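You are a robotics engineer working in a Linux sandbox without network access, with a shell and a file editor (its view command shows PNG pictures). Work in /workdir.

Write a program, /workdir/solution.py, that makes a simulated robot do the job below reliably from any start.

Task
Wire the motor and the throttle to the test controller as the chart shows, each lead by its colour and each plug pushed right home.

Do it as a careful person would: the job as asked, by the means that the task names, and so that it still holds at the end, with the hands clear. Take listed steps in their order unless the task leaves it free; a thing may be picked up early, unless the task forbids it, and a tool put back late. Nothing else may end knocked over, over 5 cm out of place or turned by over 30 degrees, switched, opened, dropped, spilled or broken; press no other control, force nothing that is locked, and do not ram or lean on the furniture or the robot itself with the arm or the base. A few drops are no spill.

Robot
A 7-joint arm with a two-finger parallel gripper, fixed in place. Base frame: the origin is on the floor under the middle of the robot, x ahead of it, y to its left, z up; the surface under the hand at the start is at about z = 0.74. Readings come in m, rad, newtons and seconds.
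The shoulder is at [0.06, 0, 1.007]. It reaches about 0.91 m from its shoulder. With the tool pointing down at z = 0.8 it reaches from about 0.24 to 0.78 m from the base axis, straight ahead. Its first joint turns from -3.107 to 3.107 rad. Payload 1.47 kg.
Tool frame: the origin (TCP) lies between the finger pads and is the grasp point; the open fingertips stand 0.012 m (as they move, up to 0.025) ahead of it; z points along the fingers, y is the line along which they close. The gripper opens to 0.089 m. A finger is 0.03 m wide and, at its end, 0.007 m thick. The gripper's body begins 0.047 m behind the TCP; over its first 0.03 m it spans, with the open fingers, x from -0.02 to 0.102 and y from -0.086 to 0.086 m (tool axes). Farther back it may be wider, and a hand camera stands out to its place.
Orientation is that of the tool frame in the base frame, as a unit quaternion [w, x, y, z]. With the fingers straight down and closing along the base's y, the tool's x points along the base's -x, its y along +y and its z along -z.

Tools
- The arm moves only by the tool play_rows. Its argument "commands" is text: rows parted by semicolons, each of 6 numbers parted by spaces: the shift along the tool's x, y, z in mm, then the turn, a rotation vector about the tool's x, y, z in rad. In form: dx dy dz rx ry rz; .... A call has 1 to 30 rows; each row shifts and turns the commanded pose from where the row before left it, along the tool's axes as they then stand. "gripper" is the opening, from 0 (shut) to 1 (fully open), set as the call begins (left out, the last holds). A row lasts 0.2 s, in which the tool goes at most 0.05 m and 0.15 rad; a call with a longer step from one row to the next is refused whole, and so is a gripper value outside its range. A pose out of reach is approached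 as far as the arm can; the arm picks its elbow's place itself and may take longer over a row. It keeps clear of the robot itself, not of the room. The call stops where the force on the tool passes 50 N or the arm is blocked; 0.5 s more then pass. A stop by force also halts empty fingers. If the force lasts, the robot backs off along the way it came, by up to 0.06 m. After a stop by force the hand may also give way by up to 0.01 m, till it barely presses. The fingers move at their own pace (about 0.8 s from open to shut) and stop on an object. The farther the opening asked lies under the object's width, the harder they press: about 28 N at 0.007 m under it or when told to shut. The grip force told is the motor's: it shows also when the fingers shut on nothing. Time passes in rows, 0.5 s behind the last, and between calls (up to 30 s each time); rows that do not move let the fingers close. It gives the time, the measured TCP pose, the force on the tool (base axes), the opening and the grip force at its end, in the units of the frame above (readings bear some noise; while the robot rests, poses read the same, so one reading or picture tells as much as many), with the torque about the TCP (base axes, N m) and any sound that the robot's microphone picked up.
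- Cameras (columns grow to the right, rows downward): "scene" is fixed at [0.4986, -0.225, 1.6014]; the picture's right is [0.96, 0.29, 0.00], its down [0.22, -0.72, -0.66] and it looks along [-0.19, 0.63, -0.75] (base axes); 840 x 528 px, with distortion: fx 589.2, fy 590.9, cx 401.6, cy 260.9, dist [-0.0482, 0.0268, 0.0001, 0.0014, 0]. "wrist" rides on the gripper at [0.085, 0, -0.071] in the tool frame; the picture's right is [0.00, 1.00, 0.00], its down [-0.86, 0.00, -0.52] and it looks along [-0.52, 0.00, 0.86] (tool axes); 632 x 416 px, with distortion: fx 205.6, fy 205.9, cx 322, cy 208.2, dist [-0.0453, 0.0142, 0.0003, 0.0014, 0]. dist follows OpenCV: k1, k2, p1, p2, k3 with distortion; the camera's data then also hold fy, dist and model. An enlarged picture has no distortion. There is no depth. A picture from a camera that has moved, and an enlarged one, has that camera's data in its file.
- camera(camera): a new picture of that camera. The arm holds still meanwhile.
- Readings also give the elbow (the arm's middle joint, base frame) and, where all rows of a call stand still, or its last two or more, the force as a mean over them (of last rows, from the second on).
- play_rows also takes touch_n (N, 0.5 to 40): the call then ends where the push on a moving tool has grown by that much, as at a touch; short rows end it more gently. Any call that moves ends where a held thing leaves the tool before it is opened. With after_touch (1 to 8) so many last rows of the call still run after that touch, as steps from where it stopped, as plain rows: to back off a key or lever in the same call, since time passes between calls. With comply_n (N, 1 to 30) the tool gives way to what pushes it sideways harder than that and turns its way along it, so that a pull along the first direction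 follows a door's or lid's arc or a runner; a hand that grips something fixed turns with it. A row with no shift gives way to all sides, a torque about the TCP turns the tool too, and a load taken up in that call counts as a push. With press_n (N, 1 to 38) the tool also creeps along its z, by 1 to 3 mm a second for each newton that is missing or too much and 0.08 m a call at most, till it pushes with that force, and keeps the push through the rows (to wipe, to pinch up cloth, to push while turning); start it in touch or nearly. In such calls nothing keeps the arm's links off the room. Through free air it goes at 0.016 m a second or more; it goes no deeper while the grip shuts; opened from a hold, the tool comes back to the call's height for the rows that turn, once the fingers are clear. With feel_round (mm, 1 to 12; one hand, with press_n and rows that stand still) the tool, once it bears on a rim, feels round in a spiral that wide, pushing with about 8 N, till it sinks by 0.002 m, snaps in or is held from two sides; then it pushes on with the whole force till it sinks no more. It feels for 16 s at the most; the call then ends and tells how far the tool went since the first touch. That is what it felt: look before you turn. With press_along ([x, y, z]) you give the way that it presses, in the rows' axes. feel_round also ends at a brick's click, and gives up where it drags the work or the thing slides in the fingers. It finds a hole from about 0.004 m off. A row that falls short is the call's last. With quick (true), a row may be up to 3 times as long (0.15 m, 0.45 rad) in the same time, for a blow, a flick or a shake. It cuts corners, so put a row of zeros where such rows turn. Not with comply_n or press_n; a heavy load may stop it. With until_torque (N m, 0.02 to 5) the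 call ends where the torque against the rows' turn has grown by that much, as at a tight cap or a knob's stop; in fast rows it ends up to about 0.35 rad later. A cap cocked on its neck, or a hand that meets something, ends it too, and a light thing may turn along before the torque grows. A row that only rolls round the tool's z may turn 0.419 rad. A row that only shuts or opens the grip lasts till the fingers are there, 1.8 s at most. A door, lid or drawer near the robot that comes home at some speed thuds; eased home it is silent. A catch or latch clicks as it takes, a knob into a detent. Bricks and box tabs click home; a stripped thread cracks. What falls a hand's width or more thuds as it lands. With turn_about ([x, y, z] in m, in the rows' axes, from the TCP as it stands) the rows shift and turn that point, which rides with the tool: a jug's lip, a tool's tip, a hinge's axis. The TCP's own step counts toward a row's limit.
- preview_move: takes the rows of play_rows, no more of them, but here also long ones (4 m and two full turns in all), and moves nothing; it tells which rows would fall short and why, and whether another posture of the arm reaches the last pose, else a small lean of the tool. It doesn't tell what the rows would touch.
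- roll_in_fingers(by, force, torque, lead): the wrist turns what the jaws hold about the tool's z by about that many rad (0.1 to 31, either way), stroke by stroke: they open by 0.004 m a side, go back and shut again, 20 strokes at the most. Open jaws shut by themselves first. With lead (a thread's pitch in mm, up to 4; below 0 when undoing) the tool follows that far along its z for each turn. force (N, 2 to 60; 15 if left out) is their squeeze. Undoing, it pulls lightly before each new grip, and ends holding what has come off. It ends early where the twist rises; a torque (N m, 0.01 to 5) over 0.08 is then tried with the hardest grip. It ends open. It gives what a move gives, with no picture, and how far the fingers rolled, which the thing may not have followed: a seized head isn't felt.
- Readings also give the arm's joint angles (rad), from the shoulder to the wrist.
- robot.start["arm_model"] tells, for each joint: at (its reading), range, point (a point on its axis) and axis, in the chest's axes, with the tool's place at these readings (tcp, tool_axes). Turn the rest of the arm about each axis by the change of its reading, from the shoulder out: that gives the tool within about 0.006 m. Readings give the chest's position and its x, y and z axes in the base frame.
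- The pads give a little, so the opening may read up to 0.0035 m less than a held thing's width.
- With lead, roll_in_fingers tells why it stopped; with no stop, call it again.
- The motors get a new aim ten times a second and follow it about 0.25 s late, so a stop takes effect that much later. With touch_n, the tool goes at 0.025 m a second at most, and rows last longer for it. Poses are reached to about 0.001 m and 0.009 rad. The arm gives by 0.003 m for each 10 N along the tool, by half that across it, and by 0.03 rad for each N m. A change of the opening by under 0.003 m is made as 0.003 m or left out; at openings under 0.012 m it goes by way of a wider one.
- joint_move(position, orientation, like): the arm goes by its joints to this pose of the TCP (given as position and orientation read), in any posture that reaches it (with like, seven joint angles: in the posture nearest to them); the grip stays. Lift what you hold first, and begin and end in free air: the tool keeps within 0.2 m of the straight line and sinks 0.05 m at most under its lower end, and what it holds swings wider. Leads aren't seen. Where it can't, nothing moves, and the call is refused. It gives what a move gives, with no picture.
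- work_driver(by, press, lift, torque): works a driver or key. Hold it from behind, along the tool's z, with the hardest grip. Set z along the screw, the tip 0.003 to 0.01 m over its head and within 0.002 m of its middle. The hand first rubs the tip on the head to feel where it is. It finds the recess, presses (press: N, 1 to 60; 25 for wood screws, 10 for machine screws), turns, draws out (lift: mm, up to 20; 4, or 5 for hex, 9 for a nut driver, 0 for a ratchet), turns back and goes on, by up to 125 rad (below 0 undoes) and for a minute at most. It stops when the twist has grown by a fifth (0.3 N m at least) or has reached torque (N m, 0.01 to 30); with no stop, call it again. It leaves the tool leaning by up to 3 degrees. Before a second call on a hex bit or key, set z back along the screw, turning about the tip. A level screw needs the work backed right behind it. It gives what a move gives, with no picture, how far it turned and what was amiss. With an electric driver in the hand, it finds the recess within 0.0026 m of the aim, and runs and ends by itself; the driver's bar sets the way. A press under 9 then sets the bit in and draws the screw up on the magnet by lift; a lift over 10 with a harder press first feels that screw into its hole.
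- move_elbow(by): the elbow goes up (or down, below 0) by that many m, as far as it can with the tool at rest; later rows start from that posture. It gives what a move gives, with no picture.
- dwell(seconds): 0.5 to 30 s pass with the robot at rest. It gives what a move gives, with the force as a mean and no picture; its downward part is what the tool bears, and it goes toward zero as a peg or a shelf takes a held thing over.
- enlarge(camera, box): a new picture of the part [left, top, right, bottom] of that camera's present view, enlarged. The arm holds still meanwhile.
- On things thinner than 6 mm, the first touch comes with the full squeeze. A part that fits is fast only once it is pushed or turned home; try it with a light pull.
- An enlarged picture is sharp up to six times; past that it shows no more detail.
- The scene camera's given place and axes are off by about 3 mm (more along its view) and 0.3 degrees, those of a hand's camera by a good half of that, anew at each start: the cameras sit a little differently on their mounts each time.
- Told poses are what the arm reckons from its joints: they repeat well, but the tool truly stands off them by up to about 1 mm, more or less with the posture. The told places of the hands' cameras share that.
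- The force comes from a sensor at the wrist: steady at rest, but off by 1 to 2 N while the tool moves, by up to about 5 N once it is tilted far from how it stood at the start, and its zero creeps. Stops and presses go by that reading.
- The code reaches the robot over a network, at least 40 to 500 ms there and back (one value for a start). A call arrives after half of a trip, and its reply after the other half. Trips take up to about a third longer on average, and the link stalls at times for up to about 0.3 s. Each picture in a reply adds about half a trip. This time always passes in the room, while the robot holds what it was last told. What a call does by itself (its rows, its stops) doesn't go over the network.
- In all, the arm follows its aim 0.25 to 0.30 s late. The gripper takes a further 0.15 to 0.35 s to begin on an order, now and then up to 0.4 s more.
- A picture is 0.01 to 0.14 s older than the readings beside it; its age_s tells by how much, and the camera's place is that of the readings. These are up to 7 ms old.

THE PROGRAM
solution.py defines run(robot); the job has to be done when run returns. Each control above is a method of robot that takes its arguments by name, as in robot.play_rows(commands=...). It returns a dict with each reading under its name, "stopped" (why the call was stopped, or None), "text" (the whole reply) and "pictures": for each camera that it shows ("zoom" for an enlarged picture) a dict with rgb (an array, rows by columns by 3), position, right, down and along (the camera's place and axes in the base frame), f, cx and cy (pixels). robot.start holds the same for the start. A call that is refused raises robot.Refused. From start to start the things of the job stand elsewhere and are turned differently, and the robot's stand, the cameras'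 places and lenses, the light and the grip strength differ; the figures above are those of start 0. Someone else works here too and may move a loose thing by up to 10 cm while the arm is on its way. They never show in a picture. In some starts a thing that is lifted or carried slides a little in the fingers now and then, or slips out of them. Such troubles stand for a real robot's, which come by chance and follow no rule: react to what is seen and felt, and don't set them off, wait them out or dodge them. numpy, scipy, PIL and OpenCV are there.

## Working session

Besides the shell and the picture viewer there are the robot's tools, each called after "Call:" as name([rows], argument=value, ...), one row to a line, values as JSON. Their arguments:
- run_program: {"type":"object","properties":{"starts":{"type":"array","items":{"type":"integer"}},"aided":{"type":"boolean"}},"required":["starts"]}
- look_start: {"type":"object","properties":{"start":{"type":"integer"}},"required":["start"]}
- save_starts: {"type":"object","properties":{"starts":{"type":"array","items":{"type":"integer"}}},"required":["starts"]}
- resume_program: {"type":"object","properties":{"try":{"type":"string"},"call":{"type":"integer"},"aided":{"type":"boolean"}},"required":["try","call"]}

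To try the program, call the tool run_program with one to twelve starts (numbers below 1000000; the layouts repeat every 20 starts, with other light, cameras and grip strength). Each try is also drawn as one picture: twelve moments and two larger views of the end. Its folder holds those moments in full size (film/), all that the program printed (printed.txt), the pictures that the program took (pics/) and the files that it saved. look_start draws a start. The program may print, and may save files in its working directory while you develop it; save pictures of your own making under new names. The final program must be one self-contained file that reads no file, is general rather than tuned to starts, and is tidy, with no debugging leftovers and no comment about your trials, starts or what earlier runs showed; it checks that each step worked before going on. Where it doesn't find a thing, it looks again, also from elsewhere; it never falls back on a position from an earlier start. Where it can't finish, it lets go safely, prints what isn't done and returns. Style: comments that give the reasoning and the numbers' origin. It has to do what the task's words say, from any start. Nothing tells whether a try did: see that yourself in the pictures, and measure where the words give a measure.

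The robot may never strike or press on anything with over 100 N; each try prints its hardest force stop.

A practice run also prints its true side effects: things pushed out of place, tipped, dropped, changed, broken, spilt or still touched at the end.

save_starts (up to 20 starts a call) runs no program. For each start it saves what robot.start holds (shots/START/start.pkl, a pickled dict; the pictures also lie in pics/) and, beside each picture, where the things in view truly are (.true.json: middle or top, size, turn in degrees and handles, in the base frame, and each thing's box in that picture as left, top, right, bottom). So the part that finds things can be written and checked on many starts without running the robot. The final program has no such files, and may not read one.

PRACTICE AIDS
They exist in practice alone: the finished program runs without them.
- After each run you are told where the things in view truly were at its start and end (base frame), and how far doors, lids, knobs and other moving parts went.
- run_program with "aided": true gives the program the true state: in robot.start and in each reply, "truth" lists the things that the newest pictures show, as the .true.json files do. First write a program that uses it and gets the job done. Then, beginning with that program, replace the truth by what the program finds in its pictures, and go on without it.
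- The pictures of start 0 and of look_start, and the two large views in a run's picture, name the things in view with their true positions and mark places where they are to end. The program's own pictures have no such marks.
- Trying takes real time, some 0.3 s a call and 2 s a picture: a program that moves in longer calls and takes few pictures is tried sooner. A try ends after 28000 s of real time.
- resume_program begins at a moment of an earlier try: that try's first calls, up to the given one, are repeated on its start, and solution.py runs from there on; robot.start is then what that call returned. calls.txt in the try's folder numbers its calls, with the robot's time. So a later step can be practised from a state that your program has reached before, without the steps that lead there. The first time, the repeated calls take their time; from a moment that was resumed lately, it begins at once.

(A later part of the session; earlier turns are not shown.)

```bash
cd /workdir && cat src/a_core.py src/b_fit.py
```

```text
import collections
import functools
import itertools

import cv2
import numpy as np
from scipy import ndimage
from scipy.optimize import least_squares
from scipy.spatial import cKDTree
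from scipy.spatial.transform import Rotation

rad = np.radians
UP = np.array([0.0, 0.0, 1.0])
BENCH_Z = 0.74

SOCKETS = {"U": -0.233, "V": -0.189, "W": -0.145, "motor HALL": -0.101, "A": -0.030, "B": 0.014,
           "C": 0.058, "HALL": 0.102, "SPEED": 0.146, "OUT": 0.233}
SOCKET_H = 0.040
SHOULDER = np.array([0.06, 0.0, 1.007])
OPEN = 0.089


def turn(vector):
    return Rotation.from_rotvec(vector).as_matrix()


def turn_vector(matrix):
    return Rotation.from_matrix(matrix).as_rotvec()


def heading(yaw):
    return np.array([np.cos(yaw), np.sin(yaw), 0.0])


def wrap(angle):
    return (angle + np.pi) % (2 * np.pi) - np.pi


class View:
    """One picture with its camera model."""

    def __init__(self, picture):
        self.rgb = np.asarray(picture["rgb"])
        self.at = np.array(picture["position"], float)
        u, _, vt = np.linalg.svd(np.column_stack([picture["right"], picture["down"], picture["along"]]))
        self.axes = u @ vt
        self.f = np.array([picture["f"], picture.get("fy", picture["f"])], float)
        self.centre = np.array([picture["cx"], picture["cy"]], float)
        self.dist = np.array(picture.get("dist", np.zeros(5)), float)
        self.size = np.array(self.rgb.shape[1::-1])

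    def pixels(self, points):
        q = (np.asarray(points, float) - self.at) @ self.axes
        depth = np.maximum(q[..., 2], 1e-4)
        x, y = q[..., 0] / depth, q[..., 1] / depth
        k1, k2, p1, p2, k3 = self.dist
        r2 = np.minimum(x * x + y * y, 6.0)
        gain = 1 + r2 * (k1 + r2 * (k2 + r2 * k3))
        return np.stack([x * gain + 2 * p1 * x * y + p2 * (r2 + 2 * x * x),
                         y * gain + p1 * (r2 + 2 * y * y) + 2 * p2 * x * y], -1) * self.f + self.centre

    def rays(self, pixels):
        matrix = np.array([[self.f[0], 0, self.centre[0]], [0, self.f[1], self.centre[1]], [0, 0, 1]])
        flat = cv2.undistortPointsIter(np.asarray(pixels, float).reshape(-1, 1, 2), matrix, self.dist,
                                       None, None, (3, 30, 1e-9)).reshape(-1, 2)
        return np.c_[flat, np.ones(len(flat))] @ self.axes.T

    def on_plane(self, pixels, point, normal=UP):
        rays = self.rays(pixels)
        return self.at + rays * (((point - self.at) @ normal) / (rays @ normal))[:, None]

    def sample(self, points, image):
        return sample(image, self.pixels(points))


def sample(image, pixels):
    """Bilinear values of a float image at an array of pixels; NaN outside."""
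    grid = np.asarray(pixels, np.float32)
    flat = grid.reshape(-1, grid.shape[-2], 2) if grid.ndim > 1 else grid.reshape(1, 1, 2)
    values = cv2.remap(image, flat, None, cv2.INTER_LINEAR, borderValue=(np.nan,) * 4)
    return values.reshape(grid.shape[:-1] + image.shape[2:])


class Row:
    """Frame of the three boxes: s to the right along their fronts, n into them, h up from the bench."""

    def __init__(self, origin, yaw):
        self.origin, self.yaw = np.array(origin, float), yaw
        self.normal = heading(yaw)
        self.axes = np.column_stack([np.cross(self.normal, UP), self.normal, UP])

    def base(self, local):
        return self.origin + np.asarray(local, float) @ self.axes.T

    def local(self, points):
        return (np.asarray(points, float) - self.origin) @ self.axes

    def socket(self, name):
        return self.base([SOCKETS[name], 0.0, SOCKET_H])


def dark_spots(view):
    """Pixels that are darker than a whole ring round them, at three ring sizes."""
    light = np.log(view.rgb.astype(np.float32).mean(2) + 12)
    depth = np.zeros_like(light)
    for size in (5, 9, 15):
        disc = cv2.getStructuringElement(cv2.MORPH_ELLIPSE, (size, size))
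        ring = disc - cv2.erode(disc, np.ones((3, 3), np.uint8), borderValue=0)
        smooth = cv2.GaussianBlur(light, (0, 0), size / 8)
        depth = np.maximum(depth, cv2.erode(smooth, ring) - smooth)
    v, u = np.nonzero((depth == cv2.dilate(depth, np.ones((7, 7)))) & (depth > 0.15))
    return np.c_[u, v].astype(float), light


def find_row(view):
    """(number of holes seen, Row) for the best match of the socket pattern, or (0, None)."""
    spots, light = dark_spots(view)
    if len(spots) < 5:
        return 0, None
    points = view.on_plane(spots, UP * (BENCH_Z + SOCKET_H))
    reach = np.hypot(points[:, 0], points[:, 1])
    keep = (view.rays(spots)[:, 2] < -0.05) & (reach > 0.3) & (reach < 1.1)
    spots, points = spots[keep], points[keep]
    if len(spots) < 5:
        return 0, None
    along = np.array(list(SOCKETS.values()))
    apart = np.linalg.norm(points[:, None] - points[None], axis=2)
    guesses = []
    for i in range(len(along)):
        for j in range(i + 3, len(along)):
            span = along[j] - along[i]
            a, b = np.nonzero(abs(apart - span) < 0.004 + 0.025 * span)
            step = (points[b] - points[a]) / span
            middle = points[a] - step * along[i]
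            normal = np.cross(UP, step)
            faces_us = (np.sum(normal * middle, 1) > 0.25) & (np.sum(normal * (middle - view.at), 1) > 0)
            guesses.append(np.c_[middle, step][faces_us])
    guesses = np.vstack(guesses)
    if not len(guesses):
        return 0, None
    holes = guesses[:, None, :3] + along[None, :, None] * guesses[:, None, 3:]
    miss = cKDTree(spots).query(view.pixels(holes))[0]
    best = (0, None)
    for k in np.argsort(-(miss < 2.2).sum(1))[:60]:
        # The labels form the same pattern, but only the holes have plain panel all the way below them.
        below = np.array([view.sample(holes[k] - UP * drop, light) for drop in np.arange(0.01, 0.031, 0.005)])
        good = (miss[k] < 2.2) & (below.min(0) - view.sample(holes[k], light) > 0.2) & (np.ptp(below, axis=0) < 0.25)
        score = good.sum() - 0.05 * miss[k][good].sum()
        if score > best[0]:
            best = (score, Row(guesses[k, :3] - UP * SOCKET_H, np.arctan2(guesses[k, 3], -guesses[k, 4])))
    return best


class Pose:
    """A pose of the hand: the TCP, the way that its camera side faces, and how far the fingers lean that way."""

    def __init__(self, at, yaw, lean):
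        self.at, self.lean = np.array(at, float), lean
        # The last joint stands mid-range when the camera faces away from the shoulder, so yaw is unwrapped from there.
        outward = np.arctan2(self.at[1] - SHOULDER[1], self.at[0] - SHOULDER[0])
        self.twist = wrap(yaw - outward)
        self.yaw = outward + self.twist
        x = heading(yaw) * np.cos(lean) + UP * np.sin(lean)
        z = heading(yaw) * np.sin(lean) - UP * np.cos(lean)
        self.axes = np.column_stack([x, np.cross(z, x), z])

    @classmethod
    def of(cls, at, axes):
        ahead = np.cross(UP, axes[:, 1])
        return cls(at, np.arctan2(ahead[1], ahead[0]), np.arctan2(axes[2, 0], axes[:, 0] @ ahead))

    def shifted(self, by):
        return Pose(self.at + by, self.yaw, self.lean)

    def raised_to(self, height):
        return self.shifted(UP * max(0.0, BENCH_Z + height - self.at[2]))

    def toward(self, goal, step=0.035):
        """The poses on the way, one for each row."""
        spin = np.hypot(goal.yaw - self.yaw, goal.lean - self.lean)
        count = int(np.ceil(max(1e-6, np.linalg.norm(goal.at - self.at) / step, spin / 0.13)))
        return [Pose(self.at + t * (goal.at - self.at), self.yaw + t * (goal.yaw - self.yaw),
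                     self.lean + t * (goal.lean - self.lean)) for t in np.arange(1, count + 1) / count]


class Arm:
    """Moves in the base frame. Each move is reckoned from the measured pose, so errors don't add up."""

    def __init__(self, robot):
        self.robot, self.sounds = robot, ""
        self.note(robot.start)
        self.lens = View(robot.start["pictures"]["wrist"])
        # The wrist camera's axes and told place in the tool frame, and how far it truly sits off that place.
        self.mount = self.axes.T @ self.lens.axes
        self.eye = (self.lens.at - self.at) @ self.axes
        self.eye_error = np.zeros(3)

    def note(self, reply):
        self.at = np.array(reply["position"], float)
        w, x, y, z = reply["orientation"]
        self.axes = Rotation.from_quat([x, y, z, w]).as_matrix()
        self.pose = Pose.of(self.at, self.axes)
        self.force = np.array(reply["wrist_force"], float)
        self.width = reply["grip_width"]
        self.joints = np.array(reply["joint angles"], float)
        self.sounds += str(reply.get("heard", ""))
        return reply.get("stopped")

    def play(self, rows, **options):
        """Plays the rows; returns why they were stopped, or None."""
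        for first in range(0, len(rows), 30):
            text = "; ".join(" ".join("%.5f" % v for v in row) for row in rows[first:first + 30])
            stopped = self.note(self.robot.play_rows(commands=text, **options))
            if stopped:
                return stopped
        return None

    def go(self, *goals, step=0.035, **options):
        """Straight from pose to pose, with a still row at each corner so that it isn't cut."""
        rows, last, at, axes = [], self.pose, self.at, self.axes
        for goal in goals:
            if goal is not goals[-1] and len(last.toward(goal, 0.001)) == 1 and abs(goal.yaw - last.yaw) < 0.01:
                continue
            for pose in last.toward(goal, step):
                rows.append(np.r_[(pose.at - at) @ axes * 1000, turn_vector(axes.T @ pose.axes)])
                at, axes = pose.at, pose.axes
            rows.append(np.zeros(6))
            last = goal
        return self.play(rows, **options)

    def settle(self, goal):
        """A move ends up to 1 mm off; going again from the measured pose takes that out."""
        for _ in range(3):
            if np.linalg.norm(self.at - goal.at) < 0.0003 or self.go(goal):
                break

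    def shift(self, by, **options):
        return self.go(self.pose.shifted(by), **options)

    def rest(self, count=1, **options):
        return self.play([np.zeros(6)] * count, **options)

    def grip(self, width):
        self.rest(gripper=width / OPEN)

    def camera_pose(self, at, yaw, lean):
        """The pose that brings the wrist camera to a point."""
        return Pose(at - Pose(at, yaw, lean).axes @ self.eye, yaw, lean)

    def look(self, point=None, zoom=1.0):
        """A wrist picture, enlarged round a point of the room."""
        if point is None:
            view = View(self.robot.camera(camera="wrist")["pictures"]["wrist"])
        else:
            self.lens.at, self.lens.axes = self.at + self.axes @ (self.eye + self.eye_error), self.axes @ self.mount
            half = self.lens.size / zoom / 2
            middle = np.clip(self.lens.pixels(point), half, self.lens.size - half)
            box = [int(round(v)) for v in np.r_[middle - half, middle + half]]
            view = View(self.robot.enlarge(camera="wrist", box=box)["pictures"]["zoom"])
        view.at = view.at + self.axes @ self.eye_error
        return view

    def scene(self):
        return View(self.robot.camera(camera="scene")["pictures"]["scene"])


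# Plug frame: origin in the middle of the body, x toward the pin, z up as it sits in its socket.
BODY = np.array([0.015, 0.0075, 0.007])
CHAMFER = 0.002
BOOT = 0.008
PIN = {"yellow": 0.010, "green": 0.010, "blue": 0.010, "white": 0.013, "red": 0.014}
# Each lead's colour as a multiple of the bench's grey.
TINT = {"yellow": (1.88, 1.66, 0.55), "green": (0.50, 1.38, 0.65), "blue": (0.55, 0.93, 1.60),
        "red": (1.75, 0.50, 0.45)}


def body_edges(half=BODY, chamfer=CHAMFER):
    """The chamfered body's edges cut into short pieces: their ends, and the two faces that meet there."""
    signs = np.array(np.meshgrid([-1, 1], [-1, 1], [-1, 1])).reshape(3, -1).T
    corners = np.vstack([signs * (half - chamfer * (1 - axis)) for axis in np.eye(3)])
    normals = [n for n in np.array(np.meshgrid([-1, 0, 1], [-1, 0, 1], [-1, 0, 1])).reshape(3, -1).T if n.any()]
    faces = [set(np.nonzero(corners @ n > (corners @ n).max() - 1e-9)[0]) for n in normals]
    ends, meeting = [], []
    for i, first in enumerate(faces):
        for j, second in enumerate(faces[:i]):
            if len(first & second) == 2:
                a, b = corners[sorted(first & second)]
                cuts = np.linspace(0, 1, 1 + int(max(1, round(np.linalg.norm(b - a) / 0.004))))
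                for t0, t1 in zip(cuts, cuts[1:]):
                    ends.append([a + (b - a) * t0, a + (b - a) * t1])
                    meeting.append([normals[i] / np.linalg.norm(normals[i]), normals[j] / np.linalg.norm(normals[j])])
    return np.array(ends), np.array(meeting)


EDGE_ENDS, EDGE_FACES = body_edges()


def ramp(value, low, high):
    return np.clip((value - low) / (high - low), 0, 1).astype(np.float32)


def colour_maps(ratio, low, high):
    """For an image divided by the bench's grey: how much each pixel belongs to each coloured lead.

    A pixel of the right hue counts from `low` to `high` times the lead's full saturation.
    """
    level = ratio.mean(-1)
    chroma = ratio - level[..., None]
    size = np.linalg.norm(chroma, axis=-1) + 1e-6
    maps = {}
    for name, tint in TINT.items():
        hue = np.array(tint) / np.mean(tint) - 1
        vivid = ramp(size / np.maximum(level, 0.55) / np.linalg.norm(hue), low, high)
        maps[name] = vivid * ramp(chroma @ (hue / np.linalg.norm(hue)) / size, 0.86, 0.92)
    return maps


class Plug:
    """A plug's colour and pose (in the base frame, or in the tool frame while it is held)."""

    def __init__(self, colour, at, axes):
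        self.colour, self.at, self.axes = colour, np.array(at, float), np.array(axes, float)
        self.support, self.filled, self.under = 0.0, 0.0, None

    @classmethod
    def lying(cls, colour, at, yaw):
        return cls(colour, at, turn(UP * yaw))

    @property
    def yaw(self):
        return np.arctan2(self.axes[1, 0], self.axes[0, 0])

    def points(self, local):
        return self.at + np.asarray(local, float) @ self.axes.T

    def overlaps(self, other):
        """Two finds that share their body or their boot can't be two plugs."""
        ends = [[0, 0, 0], [-BODY[0] - BOOT / 2, 0, 0]]
        return (np.linalg.norm(self.points(ends) - other.points(ends), axis=1) < [0.014, 0.007]).any()

    def moved(self, change):
        """Shifted along, and turned about, its own axes."""
        return Plug(self.colour, self.points(change[:3]), self.axes @ turn(change[3:]))

    def seen_from(self, at, axes):
        return Plug(self.colour, (self.at - at) @ axes, axes.T @ self.axes)

    def carried_by(self, at, axes):
        return Plug(self.colour, at + axes @ self.at, axes @ self.axes)

    def edges(self, eye):
        """Visible edge pieces in the plug frame, and which of them form the outline."""
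        sight = (eye - self.at) @ self.axes - EDGE_ENDS.mean(1)
        facing = np.einsum("efk,ek->ef", EDGE_FACES, sight / np.linalg.norm(sight, axis=1, keepdims=True)) > 0.06
        shown = facing.any(1)
        return EDGE_ENDS[shown], ~facing[shown].all(1)


def across(ends):
    """Unit normals of pixel segments."""
    along = ends[..., 1, :] - ends[..., 0, :]
    return along[..., ::-1] * [1, -1] / (np.linalg.norm(along, axis=-1, keepdims=True) + 1e-9)


def edge_profiles(image, ends, normals, offsets):
    """Image values across pixel segments, averaged along each: (segment, offset[, channel])."""
    on_line = ends[:, :1] + np.linspace(0.15, 0.85, 9)[:, None] * (ends[:, 1:] - ends[:, :1])
    return sample(image, on_line[:, :, None] + offsets[:, None] * normals[:, None, None]).mean(1)


def peaks(strength, offsets):
    """Place (to a fraction of a step) and height of each row's maximum; height 0 if it lies at an end."""
    strength = np.nan_to_num(strength)
    best = strength.argmax(1)
    inner = np.clip(best, 1, len(offsets) - 2)
    a, b, c = (strength[np.arange(len(best)), inner + k] for k in (-1, 0, 1))
    fraction = np.clip(0.5 * (a - c) / np.minimum(a - 2 * b + c, -1e-9), -1, 1)
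    return offsets[inner] + fraction * (offsets[1] - offsets[0]), np.where(best == inner, b, 0)


def edge_image(view):
    return cv2.GaussianBlur(np.log(view.rgb.astype(np.float32) + 30), (0, 0), 0.8)


def pixels_per_metre(view, point):
    return view.f[0] / ((point - view.at) @ view.axes[:, 2])


def search_plug(view, guess, own, turns, shifts):
    """The few best of all given turns and shifts: edges on steps in the picture, own colour inside the outline."""
    scale = pixels_per_metre(view, guess.at)
    image = edge_image(view)
    du, dv = (cv2.Sobel(image, cv2.CV_32F, k, 1 - k) / 8 for k in (1, 0))
    angles = np.arange(8) * np.pi / 8
    slopes = [np.linalg.norm(du * np.cos(a) + dv * np.sin(a), axis=2) for a in angles]
    creases = []
    for k in range(8):
        step = np.maximum(slopes[k] - slopes[k - 4], 0)
        step = cv2.dilate(step / (step + 0.012), np.ones((3, 3)))
        creases.append(cv2.GaussianBlur(step, (0, 0), 0.00012 * scale))
    creases = np.array(creases)

    def read(maps, pixels, *index):
        u, v = np.moveaxis(np.clip(np.rint(pixels).astype(int), 0, view.size - 1), -1, 0)
        return maps[index + (v, u)]

    found = []
    for spin in turns:
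        plug = guess.moved(np.r_[0, 0, 0, spin])
        local, outline = plug.edges(view.at)
        ends = view.pixels(plug.points(local))
        normals = across(ends)
        normals *= np.sign(np.sum(normals * (ends.mean(1) - view.pixels(plug.at)), 1))[:, None]
        length = np.linalg.norm(ends[:, 1] - ends[:, 0], axis=1)
        kind = np.rint(np.arctan2(normals[:, 1], normals[:, 0]) / angles[1]).astype(int) % 8
        middle = view.pixels(plug.points(local.mean(1)) + shifts[:, None])
        side = normals[outline] * 0.0006 * scale
        enclosed = read(own, middle[:, outline] - side) - read(own, middle[:, outline] + side)
        score = read(creases, middle, kind) @ length / length.sum()
        score += 0.4 * enclosed @ length[outline] / length[outline].sum()
        found.append((score.max(), Plug(plug.colour, plug.at + shifts[score.argmax()], plug.axes)))
    return [plug for _, plug in sorted(found, key=lambda pair: -pair[0])[:4]]


def refine_plug(view, plug, spread):
    """Pull the model's edges onto the picture's. `spread` is how far each of the six freedoms may stray."""
    image, scale = edge_image(view), pixels_per_metre(view, plug.at)
    change, spread = np.zeros(6), np.array(spread, float)
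    for reach in (0.0010, 0.0008, 0.0006, 0.0005, 0.0004):
        now = plug.moved(change)
        local = now.edges(view.at)[0]
        ends = view.pixels(now.points(local))
        normals, offsets = across(ends), np.linspace(-1, 1, 21) * max(reach * scale, 2.0)
        slope = np.gradient(edge_profiles(image, ends, normals, offsets), offsets, axis=1)
        shift, height = peaks(np.linalg.norm(slope, axis=2), offsets)
        length = np.minimum(np.linalg.norm(ends[:, 1] - ends[:, 0], axis=1) / scale / 0.004, 1)
        weight = np.sqrt(length) * height / (height + 0.03)
        target = ends.mean(1) + shift[:, None] * normals
        noise = max(0.00008 * scale, 0.4)

        def misses(trial):
            return np.sum((view.pixels(plug.moved(trial).points(local.mean(1))) - target) * normals, 1) / noise

        for _ in range(4):
            miss = misses(change)
            slopes = np.column_stack([(misses(change + 0.01 * unit) - miss) / 0.01 for unit in np.diag(spread)])
            trust = weight ** 2 / (1 + (miss * 0.0004 / reach / 1.5) ** 2)
            system = slopes.T @ (slopes * trust[:, None]) + np.eye(6)
            change = change - spread * np.linalg.solve(system, slopes.T @ (trust * miss) + change / spread)
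    result = plug.moved(change)
    result.support = np.sum(length * (abs(misses(change)) < 2) * (height > 0.008)) / length.sum()
    return result


def own_colour(view, colour, grey):
    ratio = cv2.GaussianBlur(view.rgb.astype(np.float32), (0, 0), 1.0) / grey
    if colour != "white":
        return colour_maps(ratio, 0.17, 0.5)[colour]
    # Even in the hand's shadow the white plastic is a little warmer than the bench.
    level = ratio.mean(2)
    warm = (ratio[..., 0] - ratio[..., 2]) / (level + 0.1)
    return np.maximum(ramp(level, 1.15, 1.45), ramp(warm, 0.03, 0.08) * ramp(level, 0.5, 0.7)) * ramp(abs(warm), 0.4, 0.25)


def fit_plug(view, guess, grey, turns, shifts, spread):
    own = own_colour(view, guess.colour, grey)
    fits = [refine_plug(view, plug, spread) for plug in search_plug(view, guess, own, turns, shifts)]
    result = max(fits, key=lambda plug: plug.support)
    face = result.points([[x, y, 0] for x in np.linspace(-0.011, 0.011, 8) for y in (-0.004, 0, 0.004)])
    result.filled = float(np.nan_to_num(view.sample(face, own)).mean())
    return result


def lattice(*sides):
    """All sums of one multiple of each direction; a side is (direction, reach, step)."""
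    points = np.zeros((1, 3))
    for direction, reach, step in sides:
        multiples = np.arange(-round(reach / step), round(reach / step) + 1) * step
        points = (points[:, None] + multiples[:, None] * np.asarray(direction, float)).reshape(-1, 3)
    return points


def fit_held(view, guess, grey):
    """Between the pads a plug can only slide in their plane and pivot about the line of the grip."""
    sight = (guess.at - view.at) / np.linalg.norm(guess.at - view.at)
    side = guess.axes[:, 1]
    shifts = lattice((sight, 0.009, 0.001), (np.cross(sight, side), 0.011, 0.00025), (side, 0.0003, 0.0003))
    return fit_plug(view, guess, grey, lattice(([0, 1, 0], rad(45), rad(3))), shifts,
                    [0.003, 0.001, 0.003, 0.01, 0.1, 0.01])


def fit_lying(view, guess, grey):
    shifts = lattice((guess.axes[:, 0], 0.004, 0.0004), (guess.axes[:, 1], 0.003, 0.0004))
    return fit_plug(view, guess, grey, lattice((UP, rad(10), rad(2))), shifts, [0.003, 0.003, 0.002, 0.1, 0.06, 0.05])


def fit_seated(view, guess, grey):
    shifts = lattice((guess.axes[:, 0], 0.008, 0.0003), (guess.axes[:, 1], 0.0024, 0.0003)) - guess.axes[:, 0] * 0.005
    return fit_plug(view, guess, grey, [np.zeros(3)], shifts, [0.003, 0.002, 0.0003, 0.05, 0.01, 0.01])


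FINGER_TIP = 0.0253      # ahead of the TCP, at openings up to 0.03 m
FINGER_HALF = 0.016      # half a finger's width
FINGER_THICK = 0.0076


def camera_offset(view, at, axes, width):
    """How far the wrist camera truly sits off its told place (tool frame), from the outline of the black fingers."""
    inner, outer, lines, outward = width / 2, width / 2 + FINGER_THICK, [], []
    for side in (-1, 1):
        for a, b, away in (([FINGER_HALF, outer, 0.009], [FINGER_HALF, outer, 0.024], [0, 1, 0]),
                           ([0.013, inner, 0.0245], [-0.013, inner, 0.0245], [0, -1, 0]),
                           ([FINGER_HALF, inner + 0.003, FINGER_TIP], [FINGER_HALF, outer - 0.0005, FINGER_TIP], [1, 0, 1])):
            cuts = np.linspace(a, b, 5) * [1, side, 1]
            lines += list(zip(cuts, cuts[1:]))
            outward += [np.array(away) * [1, side, 1] * 0.001] * 4
    lines, outward = np.array(lines), np.array(outward)
    image, scale = edge_image(view).mean(2), pixels_per_metre(view, at)
    offset, miss = np.zeros(3), None
    for reach in (0.005, 0.002, 0.0008):
        ends = view.pixels(at + (lines - offset) @ axes.T)
        normals, offsets = across(ends), np.arange(-reach * scale, reach * scale, 0.5)
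        beyond = view.pixels(at + (lines.mean(1) + outward - offset) @ axes.T) - ends.mean(1)
        normals *= np.sign(np.sum(normals * beyond, 1))[:, None]
        shift, height = peaks(np.gradient(edge_profiles(image, ends, normals, offsets), axis=1), offsets)
        target = ends.mean(1) + shift[:, None] * normals

        def misses(trial):
            off_line = np.sum((view.pixels(at + (lines.mean(1) - trial) @ axes.T) - target) * normals, 1)
            return np.r_[off_line * (height > 0.02), trial / 0.02]

        offset = least_squares(misses, offset, loss="soft_l1", x_scale=0.001).x
        miss = np.where(height > 0.02, abs(misses(offset)[:-3]), np.inf) / scale
    return offset, miss
```

```bash
cd /workdir && cat src/c_sockets.py src/d_chart.py src/e_room.py src/f_sight.py
```

```text
def hole_pixel(view, row, name):
    """The middle of a socket's dark opening, from a 22 mm patch of the panel; None if it doesn't show whole."""
    s, h = np.meshgrid(*[np.arange(-0.011, 0.0111, 0.0002)] * 2)
    points = row.socket(name) + s[..., None] * row.axes[:, 0] + h[..., None] * UP
    light = view.sample(points, view.rgb.astype(np.float32).mean(2))
    if np.isnan(light).any():
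        return None
    panel = np.percentile(light, 60)
    labels, count = ndimage.label(light < 0.72 * panel)
    middles = []
    for blob in (labels == k for k in range(1, count + 1)):
        # The smallest opening has 20 mm2, which is 500 of these samples.
        if blob.sum() > 250 and blob[1:-1, 1:-1].sum() == blob.sum():
            weight = ramp(light / panel, 0.85, 0.6) * ndimage.binary_dilation(blob, iterations=5)
            middles.append((points * weight[..., None]).sum((0, 1)) / weight.sum())
    if not middles:
        return None
    return view.pixels(min(middles, key=lambda p: np.linalg.norm(p - row.socket(name))))


def fit_row(views, row):
    """(Row, holes used, typical miss in m) that best explains the holes in several pictures."""
    seen = [(view, name, hole_pixel(view, row, name)) for view in views for name in SOCKETS]
    seen = [item for item in seen if item[2] is not None]
    if len(seen) < 4:
        return row, len(seen), np.inf

    def misses(x):
        trial, out = Row(row.origin + x[:3], row.yaw + x[3]), []
        for view, name, pixel in seen:
            q = (trial.socket(name) - view.at) @ view.axes @ turn(x[4:])
            out.append((q[:2] / q[2] - (pixel - view.centre) / view.f) * q[2] / 0.0002)
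        # The camera's axes are told to about 0.003 rad.
        return np.r_[np.ravel(out), x[4:] / 0.003]

    fit = least_squares(misses, np.zeros(7), loss="soft_l1", x_scale=0.001)
    return Row(row.origin + fit.x[:3], row.yaw + fit.x[3]), len(seen), 0.0002 * np.median(abs(fit.fun[:-3]))


def read_chart(view, row):
    """{colour: its two sockets} from a picture of the chart, or None if the lines don't show whole.

    The chart lists U, V, W downward on the left and A, B, C on the right, joined by lines in the leads' colours,
    with the throttle's red line below them. Only the HALL sockets take the white blades.
    """
    # The board leans back by about 32 degrees behind the boxes; unroll that plane at 2 mm a pixel.
    right, up = np.meshgrid(np.arange(-0.45, 0.55, 0.002), np.arange(-0.15, 0.50, 0.002))
    points = row.base(np.stack([right, 0.26 + up * np.sin(rad(32)), 0.085 + up * np.cos(rad(32))], -1))
    sheet = np.nan_to_num(view.sample(points, view.rgb.astype(np.float32)))
    light = sheet.min(2)
    paper = np.median(sheet[light >= np.percentile(light, 92)], 0) + 1e-3
    maps = {name: share > 0.5 for name, share in colour_maps(sheet / paper * 2, 0.3, 0.6).items()}
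    blank = ((sheet / paper).min(2) > 0.7).astype(np.float32)
    labels, count = ndimage.label(maps["red"])
    for bar in np.argsort(-np.bincount(labels.ravel())[1:])[:min(count, 12)] + 1:
        dots = np.argwhere(labels == bar)[:, ::-1].astype(float)
        middle = dots.mean(0)
        along = np.linalg.eigh((dots - middle).T @ (dots - middle))[1][:, 1]
        frame = np.sign(along[0]) * np.column_stack([along, [-along[1], along[0]]])
        length, thickness = np.ptp((dots - middle) @ frame, axis=0)
        if length < 30 or length < 5 * thickness or abs(along[0]) < 0.8:
            continue
        beside = corners(np.linspace(-0.35, 0.35, 8), (-0.12, 0.12), (0,))[:, :2] * length @ frame.T + middle
        if np.nan_to_num(sample(blank, beside)).mean() < 0.8:
            continue
        ends = {}
        for colour in ("yellow", "green", "blue"):
            # In lengths of the red line, the other three lie 0.6 to 1.2 above it and span the same gap.
            labels_here, _ = ndimage.label(maps[colour])
            solid = maps[colour] & (np.bincount(labels_here.ravel())[labels_here] > 0.1 * len(dots))
            x, y = ((np.argwhere(solid)[:, ::-1] - middle) @ frame / length).T
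            near = (abs(x) < 0.85) & (y > 0.3) & (y < 1.5)
            x, y = x[near], y[near]
            if len(x) and 0.85 < np.ptp(x) < 1.2:
                ends[colour] = (y[x < x.min() + 0.08].mean(), y[x > x.max() - 0.08].mean())
        if len(ends) < 3:
            continue
        gaps = np.diff(np.sort(list(ends.values()), axis=0), axis=0)
        if gaps.min() > 0.1 and gaps.max() < 1.5 * gaps.min():
            left, right = (sorted(ends, key=lambda colour: -ends[colour][side]) for side in (0, 1))
            wiring = {colour: ("UVW"[left.index(colour)], "ABC"[right.index(colour)]) for colour in ends}
            return {**wiring, "white": ("motor HALL", "HALL"), "red": ("SPEED", "OUT")}
    return None


# What stands on the bench, in the row's frame, measured in pictures. Blocks: s from, to, n from, to, top.
BLOCKS = [(-0.262, 0.277, 0.0, 0.145, 0.095),      # the three boxes
          (-0.055, 0.175, 0.028, 0.135, 0.108),    # cooling fins
          (-0.450, 0.550, 0.230, 0.600, 0.600)]    # the chart
# Upright cylinders: s, n, radius, top.
DRUMS = [(-0.167, 0.08, 0.067, 0.146), (-0.167, 0.08, 0.047, 0.156), (-0.167, 0.08, 0.013, 0.179),   # wheel
         (0.233, 0.055, 0.018, 0.112)]                                                                # knob


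def corners(*spans):
    return np.array(np.meshgrid(*spans)).reshape(3, -1).T


def finger_parts(width):
    """Corner points of the convex parts of both fingers, in the tool frame."""
    tip = np.interp(width, [0.031, 0.053, 0.089], [FINGER_TIP, 0.0227, 0.0124])
    knuckle = np.interp(width, [0.0, 0.015, 0.031, 0.089], [0.052, 0.058, 0.065, 0.086])
    inner, wide = width / 2, (-FINGER_HALF, FINGER_HALF)
    parts = [corners(wide, (inner, inner + FINGER_THICK), (tip - 0.042, tip)),
             corners(wide, (inner, inner + 0.0146), (tip - 0.042, tip - 0.010)),
             np.vstack([corners(wide, (inner, inner + 0.022), (tip - 0.036,)),
                        corners((-0.019, 0.019), (0.02, knuckle), (-0.042, -0.070))])]
    return parts + [part * [1, -1, 1] for part in parts]


PALM_PARTS = [np.vstack([corners((-0.02, 0.02), (-0.048, 0.048), (-0.047,)),
                         corners((-0.037, 0.037), (-0.04, 0.04), (-0.15, -0.25))]),
              corners((-0.055, -0.032), (-0.014, 0.014), (-0.119, -0.083)),
              np.array([[x, y, z] for x, z in ((0.097, -0.066), (0.074, -0.078), (0.109, -0.086), (0.089, -0.098),
                                               (0.03, -0.14)) for y in (-0.014, 0.014)])]


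@functools.lru_cache(None)
def hand_points(width):
    """Points all over the hand, at most about 12 mm apart, and the room that each is to keep."""
    points, margins = [], []
    for k, part in enumerate(finger_parts(width) + PALM_PARTS):
        lines = [np.linspace(a, b, 2 + int(np.linalg.norm(b - a) / 0.012)) for a, b in itertools.combinations(part, 2)]
        dots = np.vstack([part] + lines)
        points.append(dots[np.unique(np.rint(dots / 0.006), axis=0, return_index=True)[1]])
        margins.append(np.full(len(points[-1]), 0.0015 if k in (0, 1, 3, 4) else 0.005))
    return np.vstack(points), np.concatenate(margins)


def distance_to_things(local, seated=()):
    """How far points of the row's frame are from the boxes and from the plugs in the named sockets."""
    s, n, h = np.moveaxis(local, -1, 0)
    nearest = np.full(s.shape, np.inf)
    plugs = [(SOCKETS[name] - 0.0075, SOCKETS[name] + 0.0075, -0.042, 0.0, SOCKET_H + 0.007) for name in seated]
    for s0, s1, n0, n1, top in BLOCKS + plugs:
        ds, dn = np.maximum(np.maximum(s0 - s, s - s1), 0), np.maximum(np.maximum(n0 - n, n - n1), 0)
        nearest = np.minimum(nearest, np.sqrt(ds ** 2 + dn ** 2 + np.maximum(h - top, 0) ** 2))
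    for s0, n0, radius, top in DRUMS:
        nearest = np.minimum(nearest, np.hypot(np.maximum(np.hypot(s - s0, n - n0) - radius, 0), np.maximum(h - top, 0)))
    return nearest


def hand_room(row, pose, width, seated=()):
    """Spare room round the hand at this pose; below zero it would come too near to something."""
    points, margins = hand_points(round(width, 3))
    return np.min(distance_to_things(row.local(pose.at + points @ pose.axes.T), seated) - margins)


def in_reach(pose):
    """The wrist joint lies 0.247 m behind the TCP and 0.076 m aside; stretched out, it is 0.649 m from the shoulder."""
    flange = pose.at - 0.247 * pose.axes[:, 2] - SHOULDER
    along = flange @ pose.axes[:, 2]
    stretch = np.hypot(along, np.linalg.norm(flange - along * pose.axes[:, 2]) - 0.076)
    # The last joint turns 3.05 rad either way, and the joints before it use up to 0.6 of that.
    return 0.17 < stretch < 0.630 and abs(pose.twist) < 2.45


COLOURS = ("yellow", "green", "blue", "white", "red")
# Where leads can lie, in the row's frame: s from, to, n from, to.
FIELD = (-0.55, 0.57, -0.30, 0.20)


def paint(mask, view, points):
    """Fill the picture of a convex solid, given by its corners. What lies beside or behind the lens is cut off."""
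    lines = np.vstack([np.linspace(a, b, 12) for a, b in itertools.combinations(points, 2)])
    q = (lines - view.at) @ view.axes
    lines = lines[np.hypot(q[:, 0], q[:, 1]) < 2.4 * q[:, 2]]
    if len(lines) > 2:
        cv2.fillConvexPoly(mask, cv2.convexHull(np.rint(view.pixels(lines)).astype(np.int32)), 1)


class Sight:
    """A wrist picture of the bench, sorted into the leads' colours."""

    def __init__(self, view, row, arm, seated):
        self.view = view
        hidden = np.zeros(view.rgb.shape[:2], np.uint8)
        for s0, s1, n0, n1, top in BLOCKS[:2]:
            paint(hidden, view, row.base(corners((s0 - 0.002, s1 + 0.002), (n0 - 0.002, n1), (0, top + 0.002))))
        ring = np.array([heading(a) for a in np.arange(12) * np.pi / 6])
        for s, n, radius, top in DRUMS:
            paint(hidden, view, row.base(np.vstack([ring * (radius + 0.004) + [s, n, h] for h in (0.1, top)])))
        for name in seated:
            paint(hidden, view, row.base(corners((-0.01, 0.01), (-0.039, 0), (-0.009, 0.009)) + [SOCKETS[name], 0, SOCKET_H]))
        for part in finger_parts(arm.width) + PALM_PARTS[:1]:
            paint(hidden, view, arm.at + part @ arm.axes.T)
        hidden = cv2.dilate(hidden, np.ones((3, 3), np.uint8)) > 0
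        u, v = np.meshgrid(np.arange(0, view.size[0], 4), np.arange(0, view.size[1], 4))
        s, n, _ = row.local(view.on_plane(np.c_[u.ravel(), v.ravel()], row.origin)).T
        field = ((s > FIELD[0]) & (s < FIELD[1]) & (n > FIELD[2]) & (n < FIELD[3])).reshape(u.shape)
        hidden |= cv2.resize(field.astype(np.uint8), tuple(view.size), interpolation=cv2.INTER_NEAREST) == 0
        self.shown = (~hidden).astype(np.float32)
        self.grey = np.median(view.rgb[~hidden] if not hidden.all() else view.rgb.reshape(-1, 3), 0).astype(np.float32)
        ratio = cv2.GaussianBlur(view.rgb.astype(np.float32), (0, 0), 0.6) / self.grey
        self.own = {name: share * self.shown for name, share in colour_maps(ratio, 0.3, 0.7).items()}
        # White and black are judged against the bench nearby (the median over 0.07 m), which has shadows.
        level = np.where(hidden, 1.0, ratio.mean(2))
        size = int(np.clip(0.07 * view.f[0] / (view.at[2] - BENCH_Z) / 8, 3, 100)) * 2 + 1
        near = cv2.medianBlur(np.clip(level[::4, ::4] * 100, 0, 255).astype(np.uint8), size)
        near = cv2.resize(near, tuple(view.size)).astype(np.float32) / 100 + 1e-3
        self.own["white"] = ramp(ratio.min(2) / near, 1.12, 1.40) * self.shown
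        self.dark = ramp(ratio.max(2) / near, 0.75, 0.5) * self.shown

    def others(self, colour):
        return np.max([share for name, share in self.own.items() if name != colour], 0)

    def read(self, image, points):
        return np.nan_to_num(self.view.sample(points, image))

    def plugs(self, colour):
        """The plugs of one colour that lie on the bench, best first."""
        view, own, rest = self.view, self.own[colour], self.others(colour)
        scale = view.f[0] / (view.at[2] - BENCH_Z)
        # A cord is too thin to fill a blur of 4 mm; a plug's body isn't.
        bulk = cv2.GaussianBlur(own, (0, 0), 0.004 * scale)
        window = np.ones((int(0.02 * scale) | 1,) * 2, np.uint8)
        v, u = np.nonzero((bulk > 0.55) & (bulk == cv2.dilate(bulk, window)))
        if not len(u):
            return []
        order = np.argsort(-bulk[v, u])[:12]
        body = np.minimum(own + 0.7 * rest, 1)
        found = [self.match(colour, middle, own, body)
                 for middle in view.on_plane(np.c_[u, v][order], UP * (BENCH_Z + BODY[2]))]
        kept = []
        for plug in sorted(found, key=lambda plug: -plug.support):
            if plug.support > 0.55 and not any(plug.overlaps(other) for other in kept):
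                plug.under = self.cover(plug)
                kept.append(plug)
        return kept

    def cover(self, plug):
        """The colour of a cord that lies across the plug's top, or None."""
        top = plug.points(corners(np.linspace(-0.013, 0.013, 14), np.linspace(-0.004, 0.004, 5), (BODY[2],)))
        shares = {name: self.read(share, top).mean() for name, share in self.own.items() if name != plug.colour}
        return max(shares, key=shares.get) if max(shares.values()) > 0.07 else None

    def match(self, colour, middle, own, body):
        """The best pose near a point: own colour on the body, none beside it or ahead, and a black boot behind."""
        inside = corners(np.linspace(-0.012, 0.012, 7), (-0.0055, -0.004, 0, 0.004, 0.0055), (-0.002, 0.004))
        boot = corners((-0.0185, -0.0205), (-0.0015, 0, 0.0015), (0.002,))
        best = Plug.lying(colour, middle, 0.0)
        for yaws, reach, step in ((np.arange(0, 360, 12), 0.012, 0.002), (np.arange(-9, 10, 3), 0.002, 0.0007)):
            places = best.at + lattice(([1, 0, 0], reach, step), ([0, 1, 0], reach, step))
            scores = []
            for yaw in best.yaw + rad(yaws):
                axes = turn(UP * yaw)
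                # Seen aslant, the body's top and foot spread its outline by this much.
                sight = (middle - self.view.at) @ axes
                spread = BODY[:2] + 0.005 * abs(sight[:2] / sight[2]) + 0.003
                nose = spread[0] + (PIN[colour] if colour == "white" else 0)
                outside = np.vstack([corners(np.linspace(-0.012, 0.012, 7), (-spread[1], spread[1]), (0,)),
                                     corners((-spread[0], nose), (-0.006, -0.005, 0.005, 0.006), (0,))])
                on, off, black = (self.read(image, places[:, None] + local @ axes.T).mean(1)
                                  for image, local in ((body, inside), (own, outside), (self.dark, boot)))
                score = 0.75 * on - 0.6 * off + 0.25 * black
                scores.append((score.max(), yaw, places[score.argmax()]))
            score, yaw, place = max(scores, key=lambda item: item[0])
            best = Plug.lying(colour, place, yaw)
        # A plug that is partly hidden may be matched askew, so a whole view of it is to rank higher.
        whole = self.read(self.shown, best.points(corners((-0.024, -0.012, 0, 0.012, 0.02), (-0.007, 0.007), (0,))))
        best.support = float(score * (0.7 + 0.3 * whole.mean()))
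        return best


class Survey:
    """What several sights show together: the loose plugs, and a map of each colour on the bench."""

    CELL = 0.0015

    def __init__(self, row):
        self.row = row
        s, n = np.meshgrid(np.arange(*FIELD[:2], self.CELL), np.arange(*FIELD[2:], self.CELL))
        self.cells = row.base(np.stack([s, n, np.full(s.shape, 0.003)], -1))
        self.steepness = np.zeros(s.shape)
        self.maps = {colour: np.zeros(s.shape, np.float32) for colour in COLOURS}
        self.plugs = {colour: [] for colour in COLOURS}
        self.gaps = {}

    def add(self, sight, colours):
        # Each cell is taken from the sight that looks down on it most steeply, where height shifts things least.
        rays = sight.view.at - self.cells
        steepness = rays[..., 2] / np.linalg.norm(rays, axis=-1) * (sight.read(sight.shown, self.cells) > 0.99)
        better = steepness > self.steepness
        self.steepness[better] = steepness[better]
        for colour in COLOURS:
            self.maps[colour][better] = sight.read(sight.own[colour], self.cells)[better]
        for colour in colours:
            plugs, self.plugs[colour] = self.plugs[colour] + sight.plugs(colour), []
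            for plug in sorted(plugs, key=lambda plug: -plug.support):
                if not any(plug.overlaps(other) for other in self.plugs[colour]):
                    self.plugs[colour].append(plug)
        self.gaps = {}

    def read(self, image, points):
        return np.nan_to_num(sample(image, (self.row.local(points)[..., :2] - FIELD[::2]) / self.CELL))

    def others(self, colour):
        return np.max([share for name, share in self.maps.items() if name != colour], 0)

    def gap(self, colour, points):
        """The least distance from these points to a lead of another colour."""
        if colour not in self.gaps:
            self.gaps[colour] = (ndimage.distance_transform_edt(self.others(colour) < 0.4) * self.CELL).astype(np.float32)
        return self.read(self.gaps[colour], points).min()

    def cord(self, plug, step=0.006):
        """Points along a plug's cord from its boot on, for up to 0.22 m; the search carries on under other cords."""
        own = cv2.GaussianBlur(self.maps[plug.colour], (0, 0), 1.0)
        worth = np.minimum(own + 0.3 * self.others(plug.colour), 1)
        paths = plug.points([[-BODY[0] - BOOT, y, -0.004] for y in (-0.003, 0, 0.003)])[:, None]
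        yaws, scores, bends = np.full(3, plug.yaw + np.pi), np.zeros(3), rad([-24, -12, -4, 4, 12, 24])
        for _ in range(37):
            yaws = (yaws[:, None] + bends).ravel()
            paths = np.repeat(paths, len(bends), 0)
            ahead = paths[:, -1] + step * np.c_[np.cos(yaws), np.sin(yaws), np.zeros(len(yaws))]
            scores = (scores[:, None] - bends ** 2).ravel() + self.read(worth, ahead)
            keep = np.argsort(-scores)[:150]
            paths, yaws, scores = np.concatenate([paths, ahead[:, None]], 1)[keep], yaws[keep], scores[keep]
        on_cord = np.r_[True, self.read(own, paths[0, 1:]) > 0.2]
        lost = np.nonzero(np.convolve(~on_cord, np.ones(4), "valid") == 4)[0]
        return paths[0, :lost[0]] if len(lost) else paths[0]
```

```bash
cd /workdir && cat src/g_job.py src/z_log.py build.sh show.sh dev.py
```

```text
GRIP_OPENING = 0.027     # 6 mm to spare on each side of a plug
CORD_OPENING = 0.020
CORD_LENGTH = 0.36
CARRY_H = 0.062          # a carried plug and the fingertips then pass 7 mm over the seated plugs
SNAG_N = 5               # the least force that pulls a plug out of its socket


class Trouble(Exception):
    """A step didn't work; the hand lets go and the bench is looked over again."""


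def grasp_pose(plug, yaw, lean):
    """The pads' front corner 3 mm behind the end of the body, their lowest corner 0.8 mm over the bench."""
    front = FINGER_HALF * np.cos(lean) + FINGER_TIP * np.sin(lean)
    drop = FINGER_TIP * np.cos(lean) + FINGER_HALF * abs(np.sin(lean))
    at = plug.at + heading(yaw) * (BODY[0] - 0.003 - front)
    return Pose([at[0], at[1], BENCH_Z + drop + 0.0008], yaw, lean)


def holding(held, at, yaw):
    """The hand's pose that brings a held plug level, to this place and pointing this way."""
    axes = turn(UP * yaw) @ held.axes.T
    pose = Pose.of(at, axes)
    return pose.shifted(-pose.axes @ held.at)


class Bench:
    """The hand at the bench: finding the boxes, looking, and moving clear of things."""

    def __init__(self, robot):
        self.arm = Arm(robot)
        self.row = None
        self.seated = {}

    def room(self, pose, width=GRIP_OPENING):
        return hand_room(self.row, pose, width, self.seated)

    def fits(self, pose, width=GRIP_OPENING):
        return in_reach(pose) and self.room(pose, width) > 0

    def travel(self, goal, width):
        """With the hand empty: up as far as the way needs, across, and down. Nothing on the bench overhangs it."""
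        arm = self.arm
        for height in np.arange(0.09, 0.34, 0.03):
            start, end = arm.pose.raised_to(height), goal.raised_to(height)
            if min(self.room(pose, max(width, arm.width)) for pose in [start] + start.toward(end, 0.02)) > 0.012:
                break
        if start.at[2] > arm.at[2] + 0.002 and abs(width - arm.width) > 0.005:
            arm.go(start)
        for _ in range(2):
            stopped = arm.go(start, end, goal, gripper=width / OPEN)
            if np.linalg.norm(arm.at - goal.at) < 0.006:
                return
            start = arm.pose.raised_to(height)
        raise Trouble("the hand didn't get where it was sent (%s)" % stopped)

    def station(self, s, n, h, lean, width=OPEN):
        """Brings the wrist camera to a place in the row's frame, or as near as the arm reaches."""
        pose = self.arm.camera_pose(self.row.base([s, n, h]), self.row.yaw, rad(lean))
        for _ in range(20):
            if not in_reach(pose):
                pose = pose.shifted((SHOULDER - pose.at) * [0.015, 0.015, 0])
        self.travel(pose, width)
        self.arm.rest()

    def find_boxes(self):
        """A first, rough place of the row, from the start's pictures or from others with the hand swung aside."""
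        arm = self.arm
        views = [View(picture) for picture in arm.robot.start["pictures"].values()]
        for swing in (0.4, -0.8, -0.4, None):
            score, self.row = max((find_row(view) for view in views), key=lambda found: found[0])
            if score > 4.5:
                break
            if swing is None:
                raise Trouble("the sockets are nowhere in sight")
            arm.shift(SHOULDER + turn(UP * swing) @ (arm.at - SHOULDER) - arm.at)
            views = [arm.look(), arm.scene()]
        # The hand works with its camera toward the boxes: the camera then sees the pins, and the last joint has room.
        roll = np.arctan2(arm.at[1], arm.at[0] - SHOULDER[0]) - self.row.yaw - arm.joints[6]
        count = int(abs(roll) / 0.4) + 1
        arm.play([np.r_[0, 0, 0, 0, 0, roll / count]] * count)

    def calibrate(self):
        """The camera's told place can be 7 mm off, so measure it against the fingers, over the grey bench."""
        arm = self.arm
        for s in (0.0, 0.15, -0.15, 0.3):
            self.station(s, -0.12, 0.36, 15, width=0.03)
            arm.grip(0.03)
            view = arm.look(arm.at + arm.axes @ [0.005, 0, 0.02], 6)
            offset, miss = camera_offset(view, arm.at, arm.axes, arm.width)
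            say("camera", (offset * 1000).round(2), np.percentile(miss, [50, 75]))
            if np.sort(miss)[len(miss) * 3 // 4] < 0.0002:
                arm.eye_error = offset
                return
        raise Trouble("the fingers don't show clearly in the wrist camera")

    def measure_sockets(self):
        """An overview, then five close pictures along the row, all with the hand turned alike."""
        for s, n in ((0.0, -0.12), (0.05, -0.16), (-0.05, -0.14)):
            self.station(s, n, 0.36 if s == 0 else 0.30, 15)
            score, row = find_row(self.arm.look())
            if score < 4.5 or np.linalg.norm(row.origin - self.row.origin) > 0.04:
                continue
            self.row, views = row, []
            for s in (-0.2, -0.1, 0.0, 0.1, 0.2):
                self.station(s, -0.10, 0.21, 20)
                views.append(self.arm.look(row.base([s, 0, SOCKET_H]), 2.2))
            for _ in range(2):
                row, holes, miss = fit_row(views, row)
            say("row", score, row.origin, np.degrees(row.yaw), holes, miss)
            if holes >= 8 and miss < 0.0004:
                self.row = row
                return
        raise Trouble("the sockets can't be measured")

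    def read_wiring(self):
        """The chart, from the scene camera; if the arm hides it, from another picture with the arm elsewhere."""
        wiring = read_chart(View(self.arm.robot.start["pictures"]["scene"]), self.row)
        for s in (0.0, 0.3, -0.3, 0.15, -0.15):
            if wiring:
                return wiring
            self.station(s, -0.18, 0.25, 10)
            wiring = read_chart(self.arm.scene(), self.row)
        if wiring:
            return wiring
        raise Trouble("the chart can't be read")

    def sight(self, point, zoom):
        return Sight(self.arm.look(point, zoom), self.row, self.arm, self.seated)

    def survey(self, wanted):
        """Looks the bench over from three places, and from more while any of the wanted plugs doesn't show well."""
        survey, side = Survey(self.row), 1 if self.row.local(self.arm.at)[0] > 0 else -1
        stations = [(0.30 * side, -0.07, 0.38), (0.0, -0.12, 0.38), (-0.30 * side, -0.07, 0.38),
                    (-0.17 * side, -0.12, 0.28), (0.17 * side, -0.12, 0.28), (0.42 * side, 0.04, 0.38),
                    (0.0, -0.22, 0.34), (-0.42 * side, 0.04, 0.38)]
        for k, (s, n, h) in enumerate(stations):
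            found = {colour: sum(plug.support > 0.7 for plug in survey.plugs[colour]) for colour in wanted}
            if k >= 3 and all(found[colour] >= count for colour, count in wanted.items()):
                break
            self.station(s, n, h, 18)
            survey.add(self.sight(self.row.base([s, n - 0.03, 0]), 1.7), wanted)
        return survey

# ---- development logger ----
import pickle as _pk, time as _tm, traceback as _tb
class _Log:
    def __init__(s, r):
        s._r=r; s.start=r.start; s.Refused=r.Refused; s._f=open('out.txt','w'); s._p=open('log.pkl','wb'); s._n=0
        _pk.dump(('start',{},r.start),s._p)
    def __getattr__(s,name):
        fn=getattr(s._r,name)
        def call(**kw):
            t=_tm.time()
            try: o=fn(**kw)
            except s.Refused as e:
                _pk.dump((name,kw,str(e)),s._p); print('REFUSED',name,e,file=s._f,flush=True); raise
            s._n+=1
            _pk.dump((name,kw,o),s._p); s._p.flush()
            k={a:(b if a!='commands' else '%d rows'%(b.count(';')+1)) for a,b in kw.items()}
            if 'position' in o and name not in ('camera','enlarge'):
                known=('time_s','position','orientation','wrist_force','torque','grip_width','grasp_force','joint','elbow','chest')
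                extra=' | '.join(l for l in o['text'].split('\n') if not l.startswith(known))
                print('#%d t=%.1f %s p=%s F=%s T=%s w=%.4f g=%s J=%s %s (%.1fs)'%(s._n,o['time_s'],k,o['position'],o['wrist_force'],o['torque'],o['grip_width'],o['grasp_force'],[round(j,2) for j in o['joint angles']],extra,_tm.time()-t),file=s._f,flush=True)
            else: print('#%d %s %s %s'%(s._n,name,k,o['text'][:200] if name=='preview_move' else ''),file=s._f,flush=True)
            return o
        return call
_run=run
def run(robot):
    global say
    L=_Log(robot)
    def say(*a): print('   >',*a,file=L._f,flush=True)
    try: _run(L)
    except Exception: print(_tb.format_exc()); print(_tb.format_exc(),file=L._f,flush=True)
#!/bin/sh
cat src/[a-y]_*.py src/z_log.py > solution.py && python3 -m py_compile solution.py && python3 -m pyflakes solution.py 2>/dev/null | grep -v "'say'"
#!/bin/sh
# show.sh RUN START [pattern] : the say-lines of a try, each with the last call number and time
awk '/^#/{n=$1; if($2 ~ /^t=/) t=$2} /^   >/{sub(/^   > /,""); print n, t, $0} /^REFUSED|Traceback|Error/{print}' runs/$(printf %03d $1)_start$2/out.txt | sed 's/np.float64//g; s/np.float32//g; s/  */ /g' | grep -E "${3:-.}" | cut -c1-${4:-200}
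import pickle, sys, numpy as np, cv2, glob
sys.path.insert(0,'/workdir')
def folder(run,start=None):
    return sorted(glob.glob('/workdir/runs/%03d_start%s'%(run,'*' if start is None else start)))[0]
def starts(run):
    return sorted(int(d.split('start')[1]) for d in glob.glob('/workdir/runs/%03d_start*'%run))
def load(run,start=None):
    d=folder(run,start); out=[]
    with open(d+'/log.pkl','rb') as f:
        while True:
            try: out.append(pickle.load(f))
            except EOFError: return out
def parts(*names):
    ns={'say':print}
    if not names: names=[n.split('/')[-1][:-3] for n in sorted(glob.glob('/workdir/src/[a-y]_*.py'))]
    for n in names: exec(compile(open('/workdir/src/'+n+'.py').read(),n+'.py','exec'),ns)
    return ns
```

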